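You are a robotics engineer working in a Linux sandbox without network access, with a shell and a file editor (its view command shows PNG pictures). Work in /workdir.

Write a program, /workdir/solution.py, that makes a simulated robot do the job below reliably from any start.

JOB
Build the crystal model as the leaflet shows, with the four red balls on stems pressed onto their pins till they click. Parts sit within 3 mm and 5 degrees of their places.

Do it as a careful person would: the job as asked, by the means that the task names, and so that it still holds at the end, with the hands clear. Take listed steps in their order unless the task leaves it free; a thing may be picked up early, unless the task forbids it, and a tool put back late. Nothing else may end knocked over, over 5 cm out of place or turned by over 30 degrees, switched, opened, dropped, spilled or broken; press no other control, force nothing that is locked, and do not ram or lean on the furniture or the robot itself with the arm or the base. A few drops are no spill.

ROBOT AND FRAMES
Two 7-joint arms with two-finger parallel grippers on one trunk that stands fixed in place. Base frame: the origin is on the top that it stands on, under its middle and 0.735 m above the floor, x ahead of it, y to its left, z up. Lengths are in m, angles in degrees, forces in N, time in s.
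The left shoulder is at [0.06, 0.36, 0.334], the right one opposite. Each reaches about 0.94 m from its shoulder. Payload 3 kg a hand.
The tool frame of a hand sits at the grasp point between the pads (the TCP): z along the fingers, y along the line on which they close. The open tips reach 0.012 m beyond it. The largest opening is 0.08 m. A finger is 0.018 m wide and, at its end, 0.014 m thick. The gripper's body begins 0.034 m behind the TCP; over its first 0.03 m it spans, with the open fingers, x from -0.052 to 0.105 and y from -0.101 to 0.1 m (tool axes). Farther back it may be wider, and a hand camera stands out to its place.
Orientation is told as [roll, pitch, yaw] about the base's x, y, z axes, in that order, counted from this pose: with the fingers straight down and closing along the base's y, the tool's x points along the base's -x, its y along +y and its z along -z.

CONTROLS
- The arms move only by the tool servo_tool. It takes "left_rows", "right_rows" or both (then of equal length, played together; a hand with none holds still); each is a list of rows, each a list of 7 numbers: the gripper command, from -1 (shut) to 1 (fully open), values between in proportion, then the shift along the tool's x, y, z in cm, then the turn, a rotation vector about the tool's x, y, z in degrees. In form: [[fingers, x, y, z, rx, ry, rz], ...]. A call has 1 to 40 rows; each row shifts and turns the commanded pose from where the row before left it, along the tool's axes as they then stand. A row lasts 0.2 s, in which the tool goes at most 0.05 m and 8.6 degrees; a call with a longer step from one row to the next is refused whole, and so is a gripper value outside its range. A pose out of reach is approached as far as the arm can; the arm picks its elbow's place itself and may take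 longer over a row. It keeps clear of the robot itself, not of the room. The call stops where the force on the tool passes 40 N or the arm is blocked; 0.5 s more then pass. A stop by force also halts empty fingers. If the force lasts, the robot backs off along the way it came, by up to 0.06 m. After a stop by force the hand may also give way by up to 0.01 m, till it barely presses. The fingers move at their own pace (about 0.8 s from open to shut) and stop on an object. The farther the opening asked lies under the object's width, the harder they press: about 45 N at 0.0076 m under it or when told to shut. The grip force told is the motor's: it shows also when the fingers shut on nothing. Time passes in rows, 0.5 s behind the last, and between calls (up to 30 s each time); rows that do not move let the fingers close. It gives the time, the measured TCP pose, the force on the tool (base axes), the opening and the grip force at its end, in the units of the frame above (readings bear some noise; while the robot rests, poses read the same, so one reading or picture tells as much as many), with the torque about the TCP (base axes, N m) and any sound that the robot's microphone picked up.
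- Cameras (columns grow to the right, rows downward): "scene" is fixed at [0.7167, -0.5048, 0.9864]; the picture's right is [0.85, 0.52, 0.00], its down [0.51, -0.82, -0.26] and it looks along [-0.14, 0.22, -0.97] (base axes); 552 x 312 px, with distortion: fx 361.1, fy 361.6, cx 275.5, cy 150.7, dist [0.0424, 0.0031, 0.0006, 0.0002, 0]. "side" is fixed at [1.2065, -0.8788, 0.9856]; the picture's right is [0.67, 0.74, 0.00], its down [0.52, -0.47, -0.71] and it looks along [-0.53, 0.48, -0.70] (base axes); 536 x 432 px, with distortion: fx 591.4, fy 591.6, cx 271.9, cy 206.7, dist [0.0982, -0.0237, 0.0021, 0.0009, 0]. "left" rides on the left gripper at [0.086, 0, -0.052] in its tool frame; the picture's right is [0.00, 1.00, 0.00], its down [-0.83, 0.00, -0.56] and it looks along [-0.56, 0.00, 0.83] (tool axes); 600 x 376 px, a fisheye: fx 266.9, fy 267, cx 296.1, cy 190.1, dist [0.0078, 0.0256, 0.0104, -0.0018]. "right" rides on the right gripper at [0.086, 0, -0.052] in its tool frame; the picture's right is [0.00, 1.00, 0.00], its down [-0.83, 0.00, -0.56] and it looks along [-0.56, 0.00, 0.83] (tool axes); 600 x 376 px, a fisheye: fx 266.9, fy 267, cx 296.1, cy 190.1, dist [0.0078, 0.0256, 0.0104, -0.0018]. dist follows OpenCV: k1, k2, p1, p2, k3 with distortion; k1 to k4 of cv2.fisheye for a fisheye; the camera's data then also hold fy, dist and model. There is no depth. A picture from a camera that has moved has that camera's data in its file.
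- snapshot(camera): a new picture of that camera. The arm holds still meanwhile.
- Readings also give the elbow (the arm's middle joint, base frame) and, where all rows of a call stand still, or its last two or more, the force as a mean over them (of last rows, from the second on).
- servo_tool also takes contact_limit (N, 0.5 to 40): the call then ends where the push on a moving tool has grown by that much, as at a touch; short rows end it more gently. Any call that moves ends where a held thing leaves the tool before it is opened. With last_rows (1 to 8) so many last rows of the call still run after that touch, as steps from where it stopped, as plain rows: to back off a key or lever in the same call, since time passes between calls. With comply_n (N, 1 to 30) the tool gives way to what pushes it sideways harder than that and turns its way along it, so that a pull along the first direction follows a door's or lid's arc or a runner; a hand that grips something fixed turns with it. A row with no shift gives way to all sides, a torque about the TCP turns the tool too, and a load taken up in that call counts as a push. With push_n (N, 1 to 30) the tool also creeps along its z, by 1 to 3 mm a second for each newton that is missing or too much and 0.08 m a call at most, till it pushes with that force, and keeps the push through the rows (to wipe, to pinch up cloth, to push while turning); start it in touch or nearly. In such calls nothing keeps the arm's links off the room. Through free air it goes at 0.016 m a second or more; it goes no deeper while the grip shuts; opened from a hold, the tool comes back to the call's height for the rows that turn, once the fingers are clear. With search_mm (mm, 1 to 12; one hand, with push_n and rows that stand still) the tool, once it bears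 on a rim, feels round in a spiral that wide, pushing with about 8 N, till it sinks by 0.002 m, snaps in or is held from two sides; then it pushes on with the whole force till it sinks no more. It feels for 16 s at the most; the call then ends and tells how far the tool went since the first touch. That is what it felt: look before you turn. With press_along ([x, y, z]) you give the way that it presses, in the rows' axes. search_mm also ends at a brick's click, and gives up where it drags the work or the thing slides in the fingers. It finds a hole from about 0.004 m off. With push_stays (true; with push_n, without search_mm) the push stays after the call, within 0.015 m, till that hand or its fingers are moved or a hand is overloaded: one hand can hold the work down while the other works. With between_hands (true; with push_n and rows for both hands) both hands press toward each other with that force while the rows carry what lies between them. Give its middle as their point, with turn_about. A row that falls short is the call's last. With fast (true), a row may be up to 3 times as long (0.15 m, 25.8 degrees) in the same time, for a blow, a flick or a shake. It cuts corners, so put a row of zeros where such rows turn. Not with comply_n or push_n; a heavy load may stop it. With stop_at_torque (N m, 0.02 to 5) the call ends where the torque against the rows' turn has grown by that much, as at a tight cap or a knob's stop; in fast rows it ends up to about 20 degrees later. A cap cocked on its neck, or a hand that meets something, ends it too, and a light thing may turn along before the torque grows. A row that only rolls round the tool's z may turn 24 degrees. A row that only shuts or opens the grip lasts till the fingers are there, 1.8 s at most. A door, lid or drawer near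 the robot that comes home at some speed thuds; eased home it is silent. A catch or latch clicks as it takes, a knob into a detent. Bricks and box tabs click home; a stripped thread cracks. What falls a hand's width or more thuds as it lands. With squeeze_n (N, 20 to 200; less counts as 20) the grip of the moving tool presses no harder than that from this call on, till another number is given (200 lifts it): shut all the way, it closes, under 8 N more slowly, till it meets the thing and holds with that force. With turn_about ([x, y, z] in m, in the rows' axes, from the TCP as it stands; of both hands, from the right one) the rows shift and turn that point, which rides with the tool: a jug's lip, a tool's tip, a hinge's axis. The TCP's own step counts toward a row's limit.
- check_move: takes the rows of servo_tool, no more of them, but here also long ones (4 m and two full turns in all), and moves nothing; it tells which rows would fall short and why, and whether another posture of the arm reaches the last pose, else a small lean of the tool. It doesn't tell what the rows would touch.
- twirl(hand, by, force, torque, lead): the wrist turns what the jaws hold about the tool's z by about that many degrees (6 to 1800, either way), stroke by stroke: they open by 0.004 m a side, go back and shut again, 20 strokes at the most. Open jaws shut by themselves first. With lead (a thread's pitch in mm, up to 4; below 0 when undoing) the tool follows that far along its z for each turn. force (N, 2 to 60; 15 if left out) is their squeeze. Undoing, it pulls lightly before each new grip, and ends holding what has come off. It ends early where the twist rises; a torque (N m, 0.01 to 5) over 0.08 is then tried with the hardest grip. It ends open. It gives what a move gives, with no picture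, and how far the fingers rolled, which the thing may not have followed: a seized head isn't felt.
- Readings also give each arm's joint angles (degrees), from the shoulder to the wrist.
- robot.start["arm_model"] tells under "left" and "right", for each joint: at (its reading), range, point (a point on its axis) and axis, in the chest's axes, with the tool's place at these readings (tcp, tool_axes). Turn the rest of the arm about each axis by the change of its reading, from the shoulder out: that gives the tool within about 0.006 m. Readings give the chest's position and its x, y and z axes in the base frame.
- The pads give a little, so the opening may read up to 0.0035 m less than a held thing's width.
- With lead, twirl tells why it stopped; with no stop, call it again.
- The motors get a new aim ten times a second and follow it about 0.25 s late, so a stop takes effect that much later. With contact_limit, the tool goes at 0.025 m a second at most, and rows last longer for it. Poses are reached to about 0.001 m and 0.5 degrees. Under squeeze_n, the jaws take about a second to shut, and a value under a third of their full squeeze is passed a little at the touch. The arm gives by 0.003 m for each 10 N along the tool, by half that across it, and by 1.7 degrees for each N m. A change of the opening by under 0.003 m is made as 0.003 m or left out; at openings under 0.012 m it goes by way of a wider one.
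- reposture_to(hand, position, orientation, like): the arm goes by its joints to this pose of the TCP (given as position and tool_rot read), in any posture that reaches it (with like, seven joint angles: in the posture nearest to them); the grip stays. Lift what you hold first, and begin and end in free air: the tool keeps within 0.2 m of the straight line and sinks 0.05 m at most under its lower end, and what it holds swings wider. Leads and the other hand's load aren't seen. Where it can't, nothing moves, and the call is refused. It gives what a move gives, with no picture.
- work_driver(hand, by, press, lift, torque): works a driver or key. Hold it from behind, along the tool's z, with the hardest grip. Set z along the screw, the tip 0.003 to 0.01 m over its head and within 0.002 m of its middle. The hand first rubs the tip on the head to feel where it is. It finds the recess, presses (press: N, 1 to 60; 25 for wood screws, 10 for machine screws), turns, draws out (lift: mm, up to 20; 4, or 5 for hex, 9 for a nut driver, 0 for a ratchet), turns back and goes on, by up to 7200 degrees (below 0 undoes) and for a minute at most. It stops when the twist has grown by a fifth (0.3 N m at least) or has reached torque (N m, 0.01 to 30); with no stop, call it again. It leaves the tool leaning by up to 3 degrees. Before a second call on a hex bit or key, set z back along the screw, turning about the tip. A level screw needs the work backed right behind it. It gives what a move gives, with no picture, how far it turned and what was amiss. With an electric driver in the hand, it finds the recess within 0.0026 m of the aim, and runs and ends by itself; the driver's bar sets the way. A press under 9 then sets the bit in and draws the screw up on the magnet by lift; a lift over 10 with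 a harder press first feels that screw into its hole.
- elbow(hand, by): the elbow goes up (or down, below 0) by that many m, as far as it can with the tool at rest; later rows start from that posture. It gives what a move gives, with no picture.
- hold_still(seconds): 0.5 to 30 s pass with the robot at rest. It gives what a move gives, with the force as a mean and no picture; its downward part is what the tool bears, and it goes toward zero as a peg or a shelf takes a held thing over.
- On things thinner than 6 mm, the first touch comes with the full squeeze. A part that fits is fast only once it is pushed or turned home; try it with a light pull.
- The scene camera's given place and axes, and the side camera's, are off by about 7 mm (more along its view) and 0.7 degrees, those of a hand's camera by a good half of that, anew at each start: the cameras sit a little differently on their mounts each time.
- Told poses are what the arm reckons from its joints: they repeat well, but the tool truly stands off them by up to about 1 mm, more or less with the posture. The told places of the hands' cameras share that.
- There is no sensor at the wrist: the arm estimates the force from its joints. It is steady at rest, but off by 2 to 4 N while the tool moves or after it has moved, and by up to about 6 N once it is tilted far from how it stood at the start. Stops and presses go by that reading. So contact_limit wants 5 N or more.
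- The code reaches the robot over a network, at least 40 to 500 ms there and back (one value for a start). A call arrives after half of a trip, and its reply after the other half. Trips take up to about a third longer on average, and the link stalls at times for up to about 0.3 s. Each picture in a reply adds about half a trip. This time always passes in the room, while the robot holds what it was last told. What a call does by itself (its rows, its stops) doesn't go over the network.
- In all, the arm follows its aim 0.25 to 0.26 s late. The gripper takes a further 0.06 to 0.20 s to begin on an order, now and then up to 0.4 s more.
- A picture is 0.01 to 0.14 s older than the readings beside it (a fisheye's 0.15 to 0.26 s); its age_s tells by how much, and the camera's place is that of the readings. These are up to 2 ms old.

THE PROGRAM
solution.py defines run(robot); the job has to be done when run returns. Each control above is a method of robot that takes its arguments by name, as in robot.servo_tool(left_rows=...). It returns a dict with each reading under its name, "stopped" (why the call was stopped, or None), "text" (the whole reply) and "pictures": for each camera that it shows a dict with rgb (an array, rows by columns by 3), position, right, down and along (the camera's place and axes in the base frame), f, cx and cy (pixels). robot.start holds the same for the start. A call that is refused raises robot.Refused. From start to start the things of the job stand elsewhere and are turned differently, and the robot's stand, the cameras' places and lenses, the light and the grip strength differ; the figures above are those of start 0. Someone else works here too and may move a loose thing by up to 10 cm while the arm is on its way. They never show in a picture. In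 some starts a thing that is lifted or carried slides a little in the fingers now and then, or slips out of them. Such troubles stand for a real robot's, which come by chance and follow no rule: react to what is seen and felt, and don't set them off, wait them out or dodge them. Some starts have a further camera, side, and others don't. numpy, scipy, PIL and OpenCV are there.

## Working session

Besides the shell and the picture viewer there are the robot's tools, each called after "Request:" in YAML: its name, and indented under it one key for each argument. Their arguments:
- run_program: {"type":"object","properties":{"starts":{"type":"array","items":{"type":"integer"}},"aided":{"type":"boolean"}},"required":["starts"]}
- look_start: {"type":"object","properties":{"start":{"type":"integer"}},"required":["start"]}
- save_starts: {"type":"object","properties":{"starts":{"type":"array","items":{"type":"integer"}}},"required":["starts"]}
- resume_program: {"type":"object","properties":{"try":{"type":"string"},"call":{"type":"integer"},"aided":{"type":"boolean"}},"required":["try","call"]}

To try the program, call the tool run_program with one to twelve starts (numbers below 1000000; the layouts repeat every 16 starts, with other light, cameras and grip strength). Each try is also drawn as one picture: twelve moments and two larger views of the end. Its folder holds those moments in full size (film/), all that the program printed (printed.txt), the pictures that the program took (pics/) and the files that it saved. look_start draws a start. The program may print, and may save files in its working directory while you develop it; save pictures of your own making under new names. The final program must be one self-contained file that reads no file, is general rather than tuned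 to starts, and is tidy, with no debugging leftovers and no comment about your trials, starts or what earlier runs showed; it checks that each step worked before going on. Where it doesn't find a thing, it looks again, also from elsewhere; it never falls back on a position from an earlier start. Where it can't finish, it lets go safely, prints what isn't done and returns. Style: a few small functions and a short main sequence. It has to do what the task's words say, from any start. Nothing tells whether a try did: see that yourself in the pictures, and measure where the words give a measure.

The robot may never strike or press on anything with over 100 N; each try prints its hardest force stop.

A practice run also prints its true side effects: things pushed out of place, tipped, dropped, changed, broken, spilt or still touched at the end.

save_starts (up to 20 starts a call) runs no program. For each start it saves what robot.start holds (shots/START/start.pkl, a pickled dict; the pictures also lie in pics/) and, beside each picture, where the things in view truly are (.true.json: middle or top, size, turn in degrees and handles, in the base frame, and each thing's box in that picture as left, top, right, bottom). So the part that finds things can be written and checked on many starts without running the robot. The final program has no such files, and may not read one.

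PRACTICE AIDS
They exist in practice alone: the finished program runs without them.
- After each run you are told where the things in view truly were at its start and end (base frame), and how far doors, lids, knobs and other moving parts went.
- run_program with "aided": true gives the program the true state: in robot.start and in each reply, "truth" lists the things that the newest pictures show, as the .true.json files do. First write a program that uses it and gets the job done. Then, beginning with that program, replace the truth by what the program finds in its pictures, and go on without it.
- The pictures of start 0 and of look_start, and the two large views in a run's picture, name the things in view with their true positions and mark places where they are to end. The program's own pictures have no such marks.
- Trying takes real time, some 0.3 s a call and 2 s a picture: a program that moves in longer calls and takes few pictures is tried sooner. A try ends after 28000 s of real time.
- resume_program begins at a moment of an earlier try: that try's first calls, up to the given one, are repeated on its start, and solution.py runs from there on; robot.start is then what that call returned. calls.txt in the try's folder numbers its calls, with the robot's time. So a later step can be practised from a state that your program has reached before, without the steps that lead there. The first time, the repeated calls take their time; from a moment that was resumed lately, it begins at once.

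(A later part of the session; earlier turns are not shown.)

```bash
cd /workdir; awk '/^== 6 /,/^== 10 /' runs/027_start135/log.txt | grep -v "^   green\|^   tube\|lying" | cut -c1-220
```

```text
== 6 red ball on a stem Post(x=0.0, y=0.055, tip=0.034) t 246
  plan red ball on a stem [367.4 -260.5 82.0] [47.9 -0.0 0.0] short 0 cost 4.63 room 13.1 
    drift [4.0 1.3]
    hover [0.53 0.15 -0.00] share 0.887 q [14.6 -15.4 4.0 170.0 2.1 25.3 -31.2]
      #19 hover
    shut [0.16 0.43 -0.20] [2.1 0.70 0.50] drift [4.6 1.3]
    grip [0.13 0.18 -0.14] axis [-0.00 0.56 -0.00] share 0.917 gap 28.9
      #20 grip
  setting 3.48 45.1 0.096
    grip [0.76 -0.06 2.0] axis [0.13 -0.24 -0.00] share 0.518 gap 28.7
      #21 grip
    plate [-0.10 -0.29] 0.045 share 0.921
    miss [0.13 0.69 1.5] [-0.05 0.48 0.03]
    grip [0.35 -0.05 2.1] axis [1.2 -0.28 -0.00] share 0.488 gap 28.7
      #22 grip
    plate [0.20 0.47] -0.0664 share 0.931
    miss [-0.55 0.12 -0.98] [-0.05 0.26 1.2]
    down to 97 of 96 [-1.5 1.7 1.7]
    press 97.1 98.5 [-1.6 1.3 3.9] None
    press 95.1 98.5 [-2.5 0.70 9.4] None
    press 93.1 98.4 [-3.3 1.0 13.7] None
    move [549.9 -183.9 91.1] [45.1 -0.02 1.2] miss [0.57 0.44 7.2] [0.02 0.12 0.14] None None [-4.4 0.30 17.9] [14.6 19.2 4.8 132.7 -0.90 28.9 -25.2]
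    press 91.1 98.3 [-4.4 0.30 17.9] None
    move [549.9 -183.9 89.1] [45.1 -0.02 1.2] miss [1.2 0.84 9.4] [0.12 0.02 0.14] None None [-4.9 0.70 22.0] [14.6 19.3 4.8 132.6 -0.80 28.9 -25.3]
    press 89.1 98.5 [-4.9 0.70 22.0] None
    move [549.9 -183.9 87.1] [45.1 -0.02 1.2] miss [2.1 1.5 11.2] [0.13 -0.08 0.24] None None [-4.8 0.90 26.1] [14.5 19.4 5.0 132.4 -0.70 28.8 -25.5]
    press 87.1 98.3 [-4.8 0.90 26.1] None
    move [549.9 -183.9 85.1] [45.1 -0.02 1.2] miss [2.6 2.0 13.1] [0.13 -0.38 0.04] None None [-3.6 0.70 29.6] [14.5 19.4 4.9 132.5 -0.70 28.4 -25.3]
    press 85.1 98.2 [-3.6 0.70 29.6] None
    grip [0.44 -0.18 1.9] axis [0.50 -0.39 -0.01] share 0.56 gap 28.7
      #23 grip
    plate [0.39 -0.06] -0.00538 share 0.894
    miss [-0.92 -1.1 0.03] [-0.05 0.45 0.62]
    down to 97.2 of 96 [1.0 1.0 1.2]
    press 97 98.1 [-0.50 1.0 4.1] None
    press 95 98.1 [-1.9 0.40 8.8] None
    press 93 98.1 [-2.3 0.70 12.8] None
    move [549.1 -185.2 91.0] [45.1 0.47 1.7] miss [1.5 0.82 7.0] [0.11 0.13 0.24] None None [-2.6 1.4 17.0] [14.1 19.4 5.1 132.2 -0.50 29.8 -25.8]
    press 91 98 [-2.6 1.4 17.0] None
    move [549.1 -185.2 89.0] [45.1 0.47 1.7] miss [1.9 0.82 8.9] [0.11 0.03 0.24] None None [-1.8 0.20 20.4] [14.0 19.4 5.2 132.2 -0.40 29.7 -25.9]
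    press 89 97.9 [-1.8 0.20 20.4] None
    move [549.1 -185.2 87.0] [45.1 0.47 1.7] miss [3.1 1.1 10.7] [0.12 -0.07 0.34] None None [-2.1 0.60 24.4] [13.9 19.6 5.3 132.0 -0.20 29.8 -26.1]
    press 87 97.7 [-2.1 0.60 24.4] None
    move [549.1 -185.2 85.0] [45.1 0.47 1.7] miss [3.5 1.4 12.6] [0.12 -0.17 0.24] None None [-1.7 0.30 28.6] [13.9 19.6 5.3 132.0 -0.30 29.6 -26.0]
    press 85 97.6 [-1.7 0.30 28.6] None
  setting 4.35 45 0.096
    grip [0.75 -0.22 1.6] axis [0.72 0.08 0.01] share 0.583 gap 28.7
      #24 grip
    plate [-0.32 -0.37] 0.0884 share 0.923
    miss [-0.67 0.09 0.35] [-0.06 -0.23 0.64]
    grip [0.38 -0.23 1.9] axis [-0.13 -0.47 -0.02] share 0.524 gap 28.7
      #25 grip
    plate [0.22 0.30] -0.0671 share 0.929
    miss [0.38 0.84 -0.18] [0.24 0.55 0.01]
    down to 97.4 of 96 [0.10 -0.70 1.5]
    press 97.1 97.8 [0.20 -0.80 0.70] None
    press 95.1 97.6 [-0.90 -1.2 5.5] None
    press 93.1 97.6 [-0.70 -2.4 10.0] None
    press 91.1 97.4 [-0.40 -1.7 14.1] None
    move [550.1 -184.3 89.1] [45.1 0.87 2.4] miss [1.3 0.78 8.1] [0.11 0.13 0.15] None None [-0.60 -1.7 18.1] [13.5 19.8 5.8 131.5 -0.30 30.9 -26.1]
    press 89.1 97.2 [-0.60 -1.7 18.1] None
    move [550.1 -184.3 87.1] [45.1 0.87 2.4] miss [1.5 0.78 10.1] [0.12 0.03 0.25] None None [-0.70 -0.90 22.1] [13.3 19.8 5.9 131.5 -0.10 30.7 -26.4]
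    press 87.1 97.2 [-0.70 -0.90 22.1] None
    move [550.1 -184.3 85.1] [45.1 0.87 2.4] miss [3.0 1.6 12.1] [0.12 -0.17 0.25] None None [-0.30 -0.70 26.0] [13.3 20.0 5.9 131.3 0.0 30.7 -26.4]
    press 85.1 97.2 [-0.30 -0.70 26.0] None
    move [550.1 -184.3 83.1] [45.1 0.87 2.4] miss [3.2 1.9 14.1] [0.13 -0.37 0.15] None None [0.90 -0.70 29.5] [13.3 20.0 5.9 131.4 0.0 30.3 -26.3]
    press 83.1 97.2 [0.90 -0.70 29.5] None
    grip [0.22 -0.13 1.5] axis [0.07 -0.96 -0.04] share 0.548 gap 28.7
      #26 grip
    plate [-0.03 0.15] -0.0453 share 0.93
    miss [1.2 1.6 0.64] [-0.24 0.91 -0.02]
    down to 96.9 of 96 [-0.10 0.30 1.8]
    press 96.5 97 [-0.30 1.0 4.2] None
    press 94.5 96.9 [-1.9 0.30 9.6] None
    press 92.5 96.9 [-0.90 -0.30 13.5] None
    press 90.5 96.8 [-1.4 -0.50 17.6] None
    move [551.1 -182.9 88.5] [44.9 1.8 2.4] miss [1.8 1.3 8.1] [-0.15 -0.05 0.11] None None [-1.0 0.20 20.7] [13.7 20.3 5.7 130.6 -0.80 31.9 -24.9]
    press 88.5 96.6 [-1.0 0.20 20.7] None
    move [551.1 -182.9 86.5] [44.9 1.8 2.4] miss [2.8 1.8 9.7] [-0.15 -0.15 0.21] None None [-0.90 1.4 24.5] [13.6 20.4 5.8 130.4 -0.60 31.8 -25.1]
    press 86.5 96.2 [-0.90 1.4 24.5] None
    move [551.1 -182.9 84.5] [44.9 1.8 2.4] miss [2.6 1.8 11.8] [-0.23 -0.45 0.01] None None [1.1 2.0 26.6] [13.7 20.3 5.8 130.7 -0.70 31.3 -25.0]
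    press 84.5 96.3 [1.1 2.0 26.6] None
    move [551.1 -182.9 82.5] [44.9 1.8 2.4] miss [3.4 2.4 13.6] [-0.13 -0.55 0.11] None None [2.4 2.7 30.6] [13.6 20.5 5.9 130.6 -0.60 31.2 -25.2]
    press 82.5 96.1 [2.4 2.7 30.6] None
  setting 7.28 45 0.096
    grip [0.45 -0.41 1.3] axis [0.31 -0.05 0.01] share 0.595 gap 28.7
      #27 grip
    plate [-0.27 -0.56] 0.165 share 0.929
    miss [-0.42 -0.88 0.93] [-0.22 0.05 0.29]
    grip [1.1 -0.17 1.0] axis [0.35 -0.04 0.01] share 0.5 gap 28.7
      #28 grip
    plate [0.23 0.39] -0.135 share 0.955
    miss [-0.24 0.13 -0.88] [0.09 0.09 0.34]
    down to 96.6 of 96 [0.10 -0.70 1.6]
    press 95.8 96.1 [0.40 -0.70 2.1] None
    press 93.8 96.1 [-0.60 -0.10 6.6] None
    press 91.8 96 [-1.3 -0.70 10.6] None
    press 89.8 95.9 [-1.0 0.10 14.5] None
    move [549.7 -182.4 87.8] [45.0 1.8 3.1] miss [1.1 1.3 7.9] [-0.16 0.16 -0.02] None None [0.30 0.40 17.8] [13.1 20.3 6.4 130.6 -0.50 32.3 -25.4]
    press 87.8 95.7 [0.30 0.40 17.8] None
    move [549.7 -182.4 85.8] [45.0 1.8 3.1] miss [2.3 1.7 9.6] [-0.05 -0.04 -0.02] None None [0.70 0.70 21.2] [13.0 20.5 6.5 130.5 -0.40 32.2 -25.5]
    press 85.8 95.4 [0.70 0.70 21.2] None
    move [549.7 -182.4 83.8] [45.0 1.8 3.1] miss [3.5 2.5 11.0] [-0.04 -0.24 0.08] None None [2.0 2.1 23.7] [12.9 20.7 6.6 130.3 -0.20 32.0 -25.6]
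    press 83.8 94.8 [2.0 2.1 23.7] None
    move [549.7 -182.4 81.8] [45.0 1.8 3.1] miss [3.6 2.7 12.9] [-0.12 -0.45 -0.12] None None [3.5 1.8 27.5] [12.9 20.7 6.5 130.3 -0.30 31.7 -25.5]
    press 81.8 94.7 [3.5 1.8 27.5] None
    grip [0.65 -0.51 1.3] axis [-0.43 0.33 0.00] share 0.583 gap 28.7
      #29 grip
    plate [0.04 0.07] -0.0217 share 0.932
    miss [2.9 -3.9 1.2] [0.10 -0.44 -0.29]
    grip [0.80 -0.27 0.96] axis [-0.09 -0.68 -0.03] share 0.631 gap 28.7
      #30 grip
    plate [0.13 0.02] 0.0254 share 0.955
    miss [0.79 -0.39 0.04] [0.10 0.23 -0.39]
    down to 96.7 of 96 [-0.30 0.20 -1.1]
    press 95.8 95.3 [-0.90 -0.40 -1.3] None
    press 93.8 94.8 [-1.0 0.0 1.6] None
    press 91.8 94.8 [-0.90 -1.5 6.8] None
    press 89.8 94.8 [-0.70 -0.60 10.7] None
    move [551.6 -184.9 87.8] [45.0 2.1 2.5] miss [1.8 1.2 6.7] [0.05 -0.12 0.14] None None [-0.20 0.30 13.9] [15.1 20.6 4.1 130.4 0.0 32.1 -26.1]
    press 87.8 94.5 [-0.20 0.30 13.9] None
    move [551.6 -184.9 85.8] [45.0 2.1 2.5] miss [2.8 1.8 8.1] [0.06 -0.32 0.24] None None [1.3 1.6 17.4] [15.0 20.8 4.2 130.2 0.20 31.9 -26.2]
    press 85.8 93.9 [1.3 1.6 17.4] None
    move [551.6 -184.9 83.8] [45.0 2.1 2.5] miss [3.2 2.2 9.8] [0.07 -0.42 0.04] None None [3.2 1.7 21.0] [15.1 20.8 4.2 130.3 0.10 31.5 -26.0]
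    press 83.8 93.6 [3.2 1.7 21.0] None
    move [551.6 -184.9 81.8] [45.0 2.1 2.5] miss [4.4 2.3 11.1] [-0.02 -0.62 0.04] None None [4.1 2.8 22.1] [15.0 21.0 4.2 130.2 0.10 31.3 -26.1]
    press 81.8 92.9 [4.1 2.8 22.1] None
  setting inf 0 0
  ! parking 5.36 [722.1 -257.8 82.9] [-51.2 2.2 2.5] [0.00 0.00 1.00]
  ! setback: Setback the red ball on a stem has to be gripped another way
    elbow [7.6 2.1] [1.4 0.53] 1.1
    elbow [68.2 35.9] [27.0 6.2] 3.9
    elbow [27.0 6.2] [0.50 0.39] 1.7
plate [549.7 -239.7] 0.0672 0.779
leaflet 586 [0.55 -0.09 -0.00] [0.00 -0.87 0.50] -0.176 0.211 0.301
    filled 0.268
     red 0.0849 0.8
   red ball on a stem [783.7 -281.4 21.8] [0.52 -0.85 0.10]
   red ball on a stem [178.1 -242.4 81.8] [0.0 0.0 1.0]
   red ball on a stem [241.2 -248.5 82.0] [0.0 0.0 1.0]
   red ball on a stem [304.2 -254.4 81.7] [0.0 0.0 1.0]
     red 1.25 0.171
   red ball [796.8 -151.7 20.5] [0.00 -0.00 1.00]
  ! survey 6 13 False
  plan red ball on a stem [304.2 -254.4 82.0] [-36.6 -0.00 -15.0] short 0 cost 8.35 room 16.1 
    elbow [18.5 3.8] [0.60 0.64] 1.4
    drift [0.80 0.28]
    hover [0.60 -0.24 -0.01] share 0.886 q [25.5 -20.1 0.80 171.0 -9.2 42.7 70.2]
      #31 hover
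    shut [0.10 -0.13 0.57] [0.70 -1.0 -0.30] drift [2.0 0.27]
    grip [-0.19 -0.09 -0.29] axis [0.40 0.32 -0.09] share 0.771 gap 29.6
      #32 grip
  setting 3.5 45.1 0.096
    grip [0.35 0.07 -0.00] axis [-0.12 -0.05 0.01] share 0.833 gap 29.6
      #33 grip
    plate [-0.23 -0.11] 0.00648 share 0.88
    miss [0.05 0.96 0.72] [0.19 0.12 -0.33]
    grip [0.44 0.12 -0.47] axis [0.88 -0.69 0.18] share 0.783 gap 29.5
      #34 grip
    plate [0.25 0.50] -0.0852 share 0.933
    miss [1.0 -0.30 0.97] [0.19 0.86 1.0]
    move [550.1 -184.2 96.6] [45.1 0.76 -14.1] miss [0.05 -0.00 0.73] [0.14 0.07 -0.15] stopped in row 6 (right hand): the force on the tool changed None [-0.50 1.5 -0.20] [29.4 18.8 -8.8 135.2 -27.2 23.5 0.90]
    down to 97.7 of 96 [-0.50 1.5 -0.20]
    press 95.3 97.2 [-1.6 0.80 4.7] None
    press 93.3 97.1 [-1.5 1.0 8.7] None
    press 91.3 97.1 [-1.5 1.1 11.3] None
    move [550.2 -184.2 89.3] [45.2 0.83 -14.2] miss [0.50 0.50 6.6] [-0.08 -0.31 -0.00] None snap [-4.3 0.20 14.3] [29.4 19.0 -8.8 135.2 -27.3 23.0 1.1]
    press 89.3 95.9 [-4.3 0.20 14.3] snap
    filled 0.947
== 7 red ball on a stem Post(x=-0.055, y=0.0, tip=0.034) t 558
  plan red ball on a stem [241.2 -248.5 82.0] [46.6 30.0 -0.00] short 0 cost 45.9 room 11.6 
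    drift [0.60 0.74]
    hover [0.22 0.29 -0.01] share 0.873 q [35.1 -18.6 0.60 169.3 -6.3 58.9 -6.3]
      #35 hover
    shut [0.33 0.13 0.20] [1.5 0.50 1.1] drift [0.80 0.20]
    grip [0.68 0.21 0.24] axis [0.56 0.17 0.32] share 0.877 gap 29
      #36 grip
  setting inf 0 0
  ! parking 6.47 [336.0 -258.2 81.9] [-69.6 29.8 0.56] [0.00 0.00 1.00]
    move [336.0 -258.2 80.9] [-69.6 29.8 0.56] miss [0.32 -0.78 1.1] [0.02 -0.02 0.14] stopped in row 8 (right hand): the force on the tool changed None [-1.1 0.60 -1.4] [26.8 -0.70 -14.4 165.9 60.4 34.4 25.3]
  ! setback: Setback the red ball on a stem has to be gripped another way
    elbow [13.8 3.3] [0.10 0.15] 1.3
    elbow [68.4 35.8] [27.3 6.7] 3.9
    elbow [27.3 6.7] [1.0 0.15] 1.7
plate [549.5 -239.7] 0.0858 0.77
leaflet 546 [0.55 -0.09 0.0] [-0.00 -0.87 0.50] -0.178 0.208 0.297
    filled 0.207
   red ball on a stem [177.8 -242.4 81.5] [0.0 0.0 1.0]
   red ball on a stem [336.3 -258.3 81.6] [0.0 0.0 1.0]
     red 1.25 0.163
   red ball [796.9 -151.8 20.2] [-0.01 0.00 1.00]
     red 0.0811 0.8
   red ball on a stem [783.7 -281.4 21.3] [0.53 -0.84 0.11]
  ! survey 7 12 False
  plan red ball on a stem [336.3 -258.3 82.0] [50.2 -0.0 10.0] short 0 cost 6.96 room 16.2 
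    drift [1.4 0.13]
    hover [0.48 0.36 -0.01] share 0.886 q [16.9 -18.4 1.4 170.9 16.1 33.9 -45.9]
      #37 hover
    shut [0.75 0.75 0.04] [-0.10 0.60 -1.1] drift [0.10 0.34]
    grip [0.90 0.11 -0.22] axis [-0.24 -0.14 -0.02] share 0.783 gap 29.4
      #38 grip
  setting 4.82 45.1 0.096
    grip [0.79 0.06 -0.33] axis [0.29 0.19 0.03] share 0.857 gap 29.4
      #39 grip
    plate [0.40 0.26] -0.0263 share 0.915
    miss [0.67 0.23 -0.33] [0.32 -0.15 0.44]
    grip [0.32 -0.01 -0.09] axis [-0.15 0.06 0.01] share 0.843 gap 29.4
      #40 grip
    plate [0.27 -0.02] -0.0343 share 0.916
    miss [-0.20 0.33 1.0] [-0.13 0.08 -0.01]
    down to 97.4 of 96 [0.30 1.2 3.8]
    press 95.1 97.2 [-0.50 1.4 7.1] None
    press 93.1 97.1 [-2.5 1.3 12.4] None
    press 91.1 96.8 [-3.5 1.7 17.5] None
    move [495.5 -239.3 89.1] [45.2 -0.06 9.9] miss [0.10 0.19 6.9] [0.18 -0.14 0.11] None snap [-5.1 0.70 21.2] [12.6 12.6 1.6 142.6 16.5 30.8 -45.6]
    press 89.1 96 [-5.1 0.70 21.2] snap
    filled 0.974
== 8 red ball on a stem Post(x=0.055, y=0.0, tip=0.034) t 698
  plan red ball on a stem [177.8 -242.4 82.0] [45.0 50.0 0.0] short 0 cost 11.1 room 42.3 
    elbow [17.6 2.7] [3.3 0.48] 1.2
    drift [1.7 0.25]
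    hover [1.1 0.25 -0.01] share 0.917 q [43.3 -8.5 1.7 164.3 0.10 74.1 -0.40]
      #41 hover
    shut [0.63 0.05 -0.02] [3.7 -1.4 1.8] drift [2.0 0.33]
    grip [0.01 0.03 0.16] axis [-0.00 0.00 -0.00] share 0.875 gap 29.2
      #42 grip
  setting 2.79 0.0253 0.096
    grip [0.92 -0.35 -0.33] axis [-0.00 0.00 -0.00] share 0.812 gap 29.2
      #43 grip
    plate [-0.29 -0.13] 0.105 share 0.875
    miss [0.23 0.66 -0.62] [0.17 0.10 0.19]
    grip [1.1 0.06 -0.33] axis [0.00 0.0 0.00] share 0.812 gap 29.2
      #44 grip
    plate [0.67 0.11] -0.0477 share 0.944
    miss [1.00 -0.39 1.3] [0.17 0.10 0.19]
    move [606.0 -239.5 96.0] [0.03 49.9 0.06] miss [0.40 -0.11 0.73] [-0.16 0.30 0.13] stopped in row 6 (right hand): the force on the tool changed None [3.3 0.90 0.50] [17.8 53.5 -12.0 73.8 15.0 104.1 2.9]
    down to 97.7 of 96 [3.3 0.90 0.50]
    press 94.7 96.6 [2.3 0.70 5.5] None
    press 92.7 96.5 [1.1 0.50 10.9] None
    press 90.7 96.5 [0.70 0.40 13.2] None
    move [606.4 -239.6 88.7] [-0.13 50.2 0.19] miss [0.50 -0.10 6.9] [-0.05 0.10 -0.13] None snap [-1.8 0.10 16.7] [17.7 53.9 -12.0 73.3 15.0 104.3 3.1]
    press 88.7 95.6 [-1.8 0.10 16.7] snap
    filled 1
== 9 red ball on a stem Post(x=0.0, y=-0.055, tip=0.034) t 748
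  plan red ball on a stem [783.4 -281.5 21.9] [121.9 -3.8 0.00] short 2.73 cost 12.1 room 6.99 [0.53 -0.84 0.11]
  plan red ball on a stem [783.4 -281.5 21.9] [121.9 -3.8 0.00] short 2.73 cost 12.1 room 6.99 [0.53 -0.84 0.11]
    elbow [7.7 2.3] [2.7 0.35] 1
    drift [1.5 1.5]
    hover [-1.5 1.2 0.00] share 0.914 q [4.4 50.3 1.5 79.0 2.9 52.5 -118.2]
      #45 hover
    shut [-0.67 0.68 2.1] [-0.20 2.0 1.5] drift [2.0 1.1]
    grip [0.09 0.43 0.07] axis [0.03 -0.74 0.19] share 0.698 gap 29.1
      #46 grip
  setting inf 0 0
  ! parking 5.36 [720.9 -257.4 81.9] [-81.2 80.8 0.08] [0.00 0.00 1.00]
    route 6.58e+03 1
    move [720.9 -257.4 106.9] [-81.2 80.8 0.08] miss [20.8 -10.2 102.3] [86.5 -51.6 0.36] None None [2.5 -0.10 -0.90] [10.4 69.8 -13.4 23.0 12.9 116.9 -0.10]
  ! setback: Setback the arm did not get where it was sent (out of reach)
    move [520.0 -300.0 330.0] [30.0 0.0 0.0] miss [220.5 31.8 -108.3] [-25.1 29.2 0.44] None None [1.7 -0.60 -0.80] [10.5 66.9 -12.3 26.5 11.9 116.4 0.20]
  ! setback: Setback the hand could not be lifted clear
  ! parking 5.36 [720.9 -257.4 81.9] [-81.2 80.8 0.08] [0.00 0.00 1.00]
    route 455 1
    elbow [6.7 1.9] [1.0 0.38] 1.1
    elbow [68.6 37.4] [27.3 6.4] 4
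    elbow [27.3 6.4] [0.20 0.45] 1.6
plate [549.6 -239.7] 0.0886 0.732
leaflet 533 [0.57 -0.09 -0.00] [0.00 -0.87 0.50] -0.193 0.203 0.291
    filled 0.446
   red ball on a stem [720.7 -254.6 80.8] [0.0 0.0 1.0]
     red 1.18 0.168
   red ball [796.4 -151.8 20.9] [-0.00 -0.01 1.00]
  ! survey 9 10 False
  plan red ball on a stem [720.7 -254.6 82.0] [39.1 -0.0 0.0] short 0 cost 4.55 room 25.2 
    drift [1.5 0.95]
    hover [0.91 0.65 -0.00] share 0.924 q [7.7 33.6 1.5 99.5 -1.4 46.6 -29.1]
      #47 hover
    shut [-0.33 -0.03 -0.80] [0.0 -0.30 0.10] drift [1.7 0.79]
    grip [0.43 0.27 -0.74] axis [0.75 0.01 0.00] share 0.88 gap 30.1
      #48 grip
  setting 3.64 45.1 0.096
    grip [0.92 -0.05 -1.2] axis [0.09 -0.11 -0.00] share 0.843 gap 30.1
      #49 grip
    plate [0.26 0.02] -0.0152 share 0.899
    miss [0.29 -0.49 -0.33] [0.09 -0.00 0.24]
    grip [0.70 0.20 -0.96] axis [0.02 0.02 0.00] share 0.855 gap 30.1
      #50 grip
    plate [0.04 0.62] -0.00305 share 0.85
    miss [-0.15 1.00 -1.1] [0.09 -0.02 0.26]
    down to 97.7 of 96 [-0.10 0.80 0.70]
    press 94.4 96.6 [-1.8 0.80 5.3] None
    press 92.4 96.4 [-3.3 0.80 9.8] None
    press 90.4 96.3 [-2.2 0.40 13.6] None
    move [550.8 -294.0 88.4] [45.0 0.19 0.73] miss [0.73 0.55 7.2] [-0.04 -0.19 0.17] None snap [-5.5 -1.0 17.1] [4.6 16.6 2.9 137.7 -0.20 26.3 -37.5]
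    press 88.4 95.6 [-5.5 -1.0 17.1] snap
    filled 0.933
== 10 spacer tube Post(x=-0.055, y=0.055, tip=0.17) t 892
```

```bash
cd /workdir; awk '/^== 7 /,/^== 10 /' runs/027_start136/log.txt | grep -v "^   green\|^   tube\|lying" | cut -c1-220
```

```text
== 7 red ball on a stem Post(x=-0.055, y=0.0, tip=0.034) t 452
  plan red ball on a stem [340.3 -153.9 82.0] [51.3 -0.0 0.0] short 0 cost 4.38 room 19 
    elbow [5.1 1.8] [0.0 0.34] 0.9
    drift [1.0 0.66]
    hover [0.25 0.34 -0.00] share 0.825 q [35.6 -11.3 1.0 165.8 -0.50 25.3 -14.3]
      #27 hover
    shut [-0.07 0.20 0.01] [-0.30 0.10 1.7] drift [0.70 0.21]
    grip [-0.14 -0.21 -0.34] axis [-0.23 -0.01 0.00] share 0.786 gap 29.8
      #28 grip
  setting 3.57 45 0.096
    grip [0.19 -0.39 -0.14] axis [-0.10 -0.16 0.00] share 0.735 gap 29.2
      #29 grip
    plate [0.10 -0.76] 0.0153 share 0.924
    miss [0.25 -1.0 -0.04] [-0.01 -0.02 -0.03]
    grip [-0.24 -0.45 2.1] axis [0.64 -0.55 0.00] share 0.542 gap 29
      #30 grip
    plate [-0.43 0.53] -0.0529 share 0.761
    miss [-1.4 0.59 1.4] [-0.01 0.52 0.61]
    down to 97.9 of 96 [-0.80 3.7 3.7]
    press 97.6 98.8 [-2.5 2.4 4.4] None
    press 95.6 98.7 [-3.7 1.9 10.2] None
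    press 93.6 98.5 [-3.8 2.2 15.0] None
    move [494.0 -239.7 91.6] [45.0 0.46 0.51] miss [2.6 0.61 6.5] [0.06 -0.26 0.09] None None [-4.7 1.8 18.9] [23.3 11.3 -7.2 146.1 4.5 23.3 -33.1]
    press 91.6 98.1 [-4.7 1.8 18.9] None
    move [494.0 -239.7 89.6] [45.0 0.46 0.51] miss [3.0 0.61 8.5] [0.06 -0.46 -0.21] None None [-2.7 1.1 22.6] [23.3 11.3 -7.2 146.1 4.4 22.9 -32.9]
    press 89.6 98.1 [-2.7 1.1 22.6] None
    move [494.0 -239.7 87.6] [45.0 0.46 0.51] miss [4.1 1.0 10.1] [-0.04 -0.46 -0.21] None None [-2.8 1.2 25.5] [23.3 11.5 -7.2 146.0 4.5 22.8 -33.0]
    press 87.6 97.7 [-2.8 1.2 25.5] None
    move [494.0 -239.7 85.6] [45.0 0.46 0.51] miss [4.6 0.81 11.9] [-0.04 -0.66 -0.21] None None [-0.90 1.1 26.6] [23.1 11.6 -7.1 146.0 4.7 22.6 -33.1]
    press 85.6 97.5 [-0.90 1.1 26.6] None
    move [494.0 -239.7 83.6] [45.0 0.46 0.51] miss [5.7 0.01 11.2] [-0.04 -0.86 -0.71] None None [2.6 -2.0 27.8] [23.3 12.1 -7.3 146.0 4.4 21.6 -32.8]
    press 83.6 94.8 [2.6 -2.0 27.8] None
    grip [-0.30 -0.40 -0.89] axis [-0.17 0.29 0.00] share 0.531 gap 28.8
      #31 grip
    plate [-0.08 0.08] 0.0128 share 0.851
    miss [-1.7 -0.98 -2.2] [-0.11 -0.27 -0.15]
    down to 96.7 of 96 [0.70 -0.40 2.5]
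    press 94 94.9 [0.50 -1.3 5.4] None
    press 92 94.8 [-0.80 -1.7 11.0] None
    press 90 94.5 [-0.60 -1.2 15.3] None
    press 88 94.3 [0.20 -1.5 18.5] None
    move [493.2 -240.9 86.0] [45.0 0.06 0.12] miss [2.5 -0.11 8.1] [-0.04 -0.46 -0.12] None None [1.8 -1.3 20.9] [22.8 11.7 -6.9 146.7 4.4 21.3 -33.0]
    press 86 94.1 [1.8 -1.3 20.9] None
    move [493.2 -240.9 84.0] [45.0 0.06 0.12] miss [4.0 -0.11 9.7] [-0.04 -0.46 -0.22] None None [0.90 -2.1 23.1] [22.8 11.9 -6.9 146.5 4.3 21.3 -32.9]
    press 84 93.7 [0.90 -2.1 23.1] None
    move [493.2 -240.9 82.0] [45.0 0.06 0.12] miss [5.3 -0.11 11.0] [-0.15 -0.56 -0.32] None None [2.5 -3.3 28.5] [26.2 12.2 -10.0 146.3 6.1 21.2 -34.2]
    press 82 93 [2.5 -3.3 28.5] None
  setting 3.08 45 0.096
    grip [-0.66 -0.09 -1.4] axis [-0.21 -1.4 -0.00] share 0.59 gap 29.2
      #32 grip
    plate [0.45 -0.33] 0.0563 share 0.882
    miss [0.06 -1.3 -0.00] [0.06 1.4 -0.06]
    grip [-0.38 0.10 -1.9] axis [-0.62 -0.71 -0.02] share 0.513 gap 29.2
      #33 grip
    plate [-0.41 0.43] -0.142 share 0.81
    miss [0.77 1.5 -1.3] [-0.04 0.67 -0.78]
    down to 97 of 96 [-0.40 -1.0 0.90]
    press 93.1 93.2 [0.20 -1.4 3.1] None
    press 91.1 93.1 [0.70 -0.20 6.6] None
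    press 89.1 93.3 [1.0 -0.70 11.1] None
    press 87.1 93.2 [1.5 -0.40 15.3] None
    move [494.0 -240.4 85.1] [45.0 2.1 -0.74] miss [1.7 0.71 7.6] [-0.08 -0.34 0.14] None None [1.9 -0.30 20.1] [25.1 12.3 -8.9 145.6 1.3 23.6 -29.8]
    press 85.1 92.7 [1.9 -0.30 20.1] None
    move [494.0 -240.4 83.1] [45.0 2.1 -0.74] miss [2.7 0.01 9.5] [-0.08 -0.44 0.24] None None [2.7 -1.1 23.7] [24.9 12.4 -8.8 145.5 1.6 23.5 -30.1]
    press 83.1 92.6 [2.7 -1.1 23.7] None
    move [494.0 -240.4 81.1] [45.0 2.1 -0.74] miss [4.4 -0.99 10.4] [-0.06 -0.64 -0.46] None None [5.8 -5.1 26.7] [25.3 12.7 -9.3 145.5 0.70 22.8 -29.3]
    press 81.1 91.5 [5.8 -5.1 26.7] None
    grip [-0.38 0.20 -2.3] axis [-0.14 -0.51 0.00] share 0.474 gap 29.2
      #34 grip
    plate [-0.80 -0.02] 0.0331 share 0.824
    miss [0.68 1.8 0.09] [0.03 0.79 -0.02]
    down to 96.1 of 96 [0.40 -0.50 1.9]
    press 92.2 92 [1.5 -0.90 3.4] None
    press 90.2 91.3 [0.80 -1.9 6.1] None
    press 88.2 91.1 [1.9 -1.4 10.7] None
    press 86.2 90.9 [1.7 -1.4 13.2] None
    press 84.2 90.6 [2.8 -0.50 16.5] None
    move [494.7 -239.4 82.2] [45.0 2.8 -0.91] miss [2.8 0.16 8.2] [-0.02 -0.24 0.11] None None [4.1 -1.8 20.1] [25.1 13.0 -8.8 144.8 0.0 24.3 -28.5]
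    press 82.2 90.4 [4.1 -1.8 20.1] None
    move [494.7 -239.4 80.2] [45.0 2.8 -0.91] miss [4.1 0.26 9.4] [-0.02 -0.34 0.11] None None [3.5 -1.9 21.2] [24.9 13.3 -8.7 144.6 0.20 24.1 -28.6]
    press 80.2 89.6 [3.5 -1.9 21.2] None
    move [494.7 -239.4 78.2] [45.0 2.8 -0.91] miss [5.1 -0.84 10.3] [-0.11 -0.44 -0.09] None None [5.4 -1.8 24.9] [24.8 13.4 -8.7 144.6 0.20 23.7 -28.7]
    press 78.2 88.5 [5.4 -1.8 24.9] None
  setting inf 0 0
  ! parking 4.69 [700.4 -255.2 79.7] [-20.7 2.8 -0.82] [-0.00 -0.00 1.00]
    move [700.4 -255.2 78.7] [-20.7 2.8 -0.82] miss [0.20 -0.22 1.4] [-0.07 0.01 0.32] stopped in row 8 (right hand): the force on the tool changed None [-0.50 -0.10 2.6] [20.3 39.0 -12.2 101.4 12.6 43.6 22.0]
  ! setback: Setback the red ball on a stem has to be gripped another way
    elbow [13.4 2.9] [0.20 0.08] 1.3
    elbow [68.4 35.9] [27.1 6.4] 3.9
    elbow [27.1 6.4] [1.5 0.49] 1.6
plate [550.2 -240.6] -0.028 0.752
leaflet 551 [0.56 -0.10 0.0] [0.03 -0.86 0.50] -0.182 0.208 0.298
    filled 0.164
     red 0.00211 1.2
   red ball on a stem [728.4 -289.2 22.0] [0.43 -0.90 0.08]
   red ball on a stem [277.2 -160.0 81.8] [0.0 0.0 1.0]
     red 1.25 0.145
   red ball [765.1 -205.9 20.0] [-0.01 0.02 1.00]
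   red ball on a stem [214.1 -166.1 81.8] [0.0 0.0 1.0]
  ! survey 7 12 False
  plan red ball on a stem [277.2 -160.0 82.0] [57.6 -0.0 10.0] short 0 cost 7.08 room 9.14 
    elbow [13.1 3.6] [1.0 0.53] 1.1
    drift [0.40 0.34]
    hover [0.60 0.52 -0.00] share 0.938 q [41.0 -19.1 -0.40 172.4 18.6 30.9 -33.3]
      #35 hover
    shut [0.09 0.38 0.07] [-1.3 -0.90 2.7] drift [2.9 0.42]
    grip [0.09 0.02 -0.40] axis [-0.40 0.12 0.02] share 0.798 gap 29
      #36 grip
  setting 3.08 45 0.096
    grip [0.23 -0.27 -0.15] axis [0.02 -0.08 -0.01] share 0.857 gap 29
      #37 grip
    plate [0.15 0.05] -0.014 share 0.916
    miss [0.27 0.67 0.20] [0.05 0.06 0.01]
    grip [0.18 -0.09 -0.19] axis [-0.09 -0.00 -0.00] share 0.81 gap 29
      #38 grip
    plate [-0.44 0.42] 0.00891 share 0.854
    miss [0.51 -0.67 1.1] [0.06 0.07 0.02]
    down to 97.4 of 96 [0.60 -0.30 1.9]
    press 95 97.1 [-0.10 -0.60 7.0] None
    press 93 97.1 [0.0 -0.10 11.5] None
    press 91 96.8 [-1.8 -0.20 16.0] None
    move [494.9 -239.9 89.0] [44.9 -0.07 9.6] miss [0.85 0.19 6.9] [0.02 -0.34 0.09] None snap [-4.2 1.2 20.2] [26.8 12.9 -11.8 142.6 22.1 31.3 -49.3]
    press 89 95.9 [-4.2 1.2 20.2] snap
    filled 0.961
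== 8 red ball on a stem Post(x=0.055, y=0.0, tip=0.034) t 695
  plan red ball on a stem [214.1 -166.1 82.0] [21.5 50.0 -0.00] short 0 cost 10.3 room 15.8 
    elbow [5.3 0.11] [5.3 0.06] 0.8
    elbow [5.3 0.06] [5.3 0.08] 0.8
    elbow [5.3 0.08] [5.3 0.08] 0.7
    drift [1.2 0.80]
    hover [0.91 0.32 -0.01] share 1 q [39.5 1.3 1.2 152.1 15.0 75.4 8.8]
      #39 hover
    shut [0.50 0.34 -0.16] [-0.20 -0.60 4.2] drift [1.8 0.66]
    grip [0.14 -0.32 -0.18] axis [0.00 -0.00 0.00] share 0.875 gap 29.4
      #40 grip
  setting 3.02 -0.0331 0.096
    grip [0.88 -0.02 -0.13] axis [-0.00 -0.00 -0.00] share 0.938 gap 29.4
      #41 grip
    plate [0.28 -0.33] -0.000151 share 0.869
    miss [0.91 -1.4 -0.76] [-0.09 -0.00 0.13]
    grip [0.70 -0.13 -0.46] axis [0.0 -0.00 -0.00] share 0.938 gap 29.4
      #42 grip
    plate [0.96 0.53] 0.024 share 0.877
    miss [1.1 0.11 0.57] [-0.09 -0.00 0.13]
    down to 97.6 of 96 [-0.80 -2.6 7.9]
    press 94.5 96.6 [-3.1 -2.4 13.8] None
    press 92.5 96.2 [-3.0 -4.2 16.5] None
    move [606.3 -240.0 90.5] [-0.02 50.0 0.00] miss [0.60 -0.36 5.0] [0.02 0.10 -0.00] None snap [-2.3 -3.3 18.6] [16.7 53.5 -10.5 73.6 13.8 103.8 3.5]
    press 90.5 95.5 [-2.3 -3.3 18.6] snap
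    filled 1
== 9 red ball on a stem Post(x=0.0, y=-0.055, tip=0.034) t 746
  plan red ball on a stem [728.7 -289.3 21.8] [115.3 -25.6 0.00] short 5.46 cost 20.6 room 3.78 [0.43 -0.90 0.08]
  plan red ball on a stem [728.7 -289.3 21.8] [115.3 -25.6 0.00] short 5.46 cost 20.6 room 3.78 [0.43 -0.90 0.08]
    elbow [10.5 3.1] [1.8 0.24] 1
    drift [3.2 0.71]
    hover [-1.1 2.4 0.01] share 0.693 q [-2.1 46.2 3.2 85.9 23.7 61.7 -128.8]
      #43 hover
    shut [-0.26 -0.31 5.5] [-1.7 -0.70 2.3] drift [4.2 2.7]
    move [728.4 -289.5 51.8] [115.3 -25.7 -0.16] miss [0.90 0.20 2.1] [0.02 0.08 -0.20] stopped in row 6 (right hand): the held thing left the tool; None [0.40 0.20 1.8] [-1.1 49.4 2.5 85.6 25.2 58.6 -130.6]
  ! setback: Setback the red ball on a stem is not in the fingers
    elbow [5.6 1.2] [1.9 0.38] 0.8
    elbow [68.2 36.0] [26.9 6.5] 3.8
    elbow [26.9 6.5] [0.60 0.19] 1.7
plate [550.2 -240.5] 0.00199 0.735
leaflet 572 [0.56 -0.10 0.0] [0.03 -0.87 0.50] -0.187 0.211 0.3
    filled 0.309
     red 1.26 0.138
   red ball [768.2 -202.6 20.5] [-0.01 -0.01 1.00]
     red 0 1.2
   red ball on a stem [727.0 -289.7 22.5] [0.36 -0.93 0.09]
  ! survey 9 10 False
  plan red ball on a stem [726.9 -289.7 22.5] [111.3 -4.8 0.00] short 0 cost 15.3 room 3.51 [0.36 -0.93 0.09]
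  plan red ball on a stem [726.9 -289.7 22.5] [111.3 -4.8 0.00] short 0 cost 15.3 room 3.51 [0.36 -0.93 0.09]
    elbow [7.3 2.5] [1.4 0.35] 0.9
    drift [2.3 1.7]
    hover [-0.73 1.7 0.00] share 0.841 q [3.1 40.8 2.3 96.9 4.5 43.8 -109.6]
      #44 hover
    shut [-0.24 0.04 0.12] [-0.20 -2.3 3.5] drift [2.9 1.3]
    grip [1.6 0.35 -1.2] axis [-0.02 0.24 -0.13] share 0.78 gap 30
      #45 grip
  ! side [2.5 1.4 -2.5] axis [-0.62 2.9 -3.5] share 0.717
      #46 side
      #47 side
      #48 side
    elbow [14.0 3.3] [2.5 0.84] 1.2
  setting 3.04 -90 0.096
    grip [1.3 0.67 -2.5] axis [0.00 -0.00 0.00] share 0.708 gap 29.8
      #49 grip
    plate [0.28 -0.28] -0.078 share 0.854
    miss [-0.72 0.79 -0.15] [0.24 -0.08 0.10]
    grip [1.7 0.74 -2.5] axis [0.00 0.0 0.00] share 0.812 gap 29.8
      #50 grip
    plate [0.28 -0.13] 0.0154 share 0.902
    miss [0.39 -0.39 -0.57] [0.24 -0.08 0.10]
    down to 98.2 of 96 [-3.0 0.50 6.7]
    press 93.4 95.9 [-4.2 0.20 12.9] None
    move [549.8 -293.7 91.4] [-89.9 77.0 -3.7] miss [0.21 -0.06 3.4] [0.09 0.22 0.03] None snap [-4.2 -0.40 14.3] [-8.7 35.9 -6.0 121.5 73.2 86.9 24.9]
    press 91.4 94.8 [-4.2 -0.40 14.3] snap
    filled 1
== 10 spacer tube Post(x=-0.055, y=0.055, tip=0.17) t 909
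```

```bash
cd /workdir; cat dev/mont.py; cat src/z_dev.py; python3 - <<'E'
import cv2,numpy as np
L=[cv2.imread(f'/workdir/runs/027_start{s}/o{n:03d}.jpg') for s,n in ((135,20),(135,21),(135,22),(136,29),(136,30),(136,31))]
print([l.shape for l in L])
L=[cv2.resize(l,(600,376)) for l in L]
cv2.imwrite('/workdir/tmp/m.png',np.vstack([np.hstack(L[:3]),np.hstack(L[3:])]))
E
```

```text
import sys, cv2, numpy as np
def montage(files, out, cols=2, scale=1.0, crop=None):
    ims=[]
    for f in files:
        im=cv2.imread(f) if isinstance(f,str) else f
        if crop: im=im[crop[1]:crop[3],crop[0]:crop[2]]
        im=cv2.resize(im,None,fx=scale,fy=scale,interpolation=cv2.INTER_CUBIC if scale>1 else cv2.INTER_AREA)
        if isinstance(f,str): cv2.putText(im,f.split('/')[-1][:-4],(4,14),0,0.5,(0,255,255),1)
        ims.append(im)
    H=max(i.shape[0] for i in ims); W=max(i.shape[1] for i in ims)
    ims=[cv2.copyMakeBorder(i,0,H-i.shape[0],0,W-i.shape[1],0) for i in ims]
    while len(ims)%cols: ims.append(np.zeros((H,W,3),np.uint8))
    cv2.imwrite(out,np.vstack([np.hstack(ims[r:r+cols]) for r in range(0,len(ims),cols)]))
if __name__=='__main__':
    montage(sys.argv[4:],sys.argv[1],int(sys.argv[2]),float(sys.argv[3]))


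import time as _time
_LOG, _SHOTS, _T0 = open('log.txt', 'w'), [], _time.time()
def log(*a):
    def f(x):
        if isinstance(x, (np.ndarray, list)) and len(x) and not isinstance(x[0], str): return '[' + ' '.join('%.1f' % v if abs(v) >= 1 or v == 0 else '%.2f' % v for v in np.ravel(x)) + ']'
        return '%.3g' % x if isinstance(x, float) else str(x)
    _LOG.write(' '.join(map(f, a)) + '\n'); _LOG.flush()
def draw(view, tag, outline, again=False):
    if not (again and _SHOTS):
        _SHOTS.append(cv2.resize(view.picture['rgb'][..., ::-1], None, fx=2, fy=2, interpolation=cv2.INTER_CUBIC)); log('      #%d' % len(_SHOTS), tag)
        if len(_SHOTS) > 1: _SHOTS[-2] = None
    im = _SHOTS[-1]
    for pts, _, seen, _ in outline:
        for p in view.pixel(pts)[seen]: cv2.circle(im, tuple(np.round((p * 2 + 0.5) * 8).astype(int).tolist()), 8, (255, 0, 255), -1, cv2.LINE_AA, 3)
    cv2.imwrite('o%03d.jpg' % len(_SHOTS), im)
def finish():
    log('real time', _time.time() - _T0, 'cpu', _time.process_time()); print('\n' * 25)
[(752, 1200, 3), (752, 1200, 3), (752, 1200, 3), (752, 1200, 3), (752, 1200, 3), (752, 1200, 3)]
```

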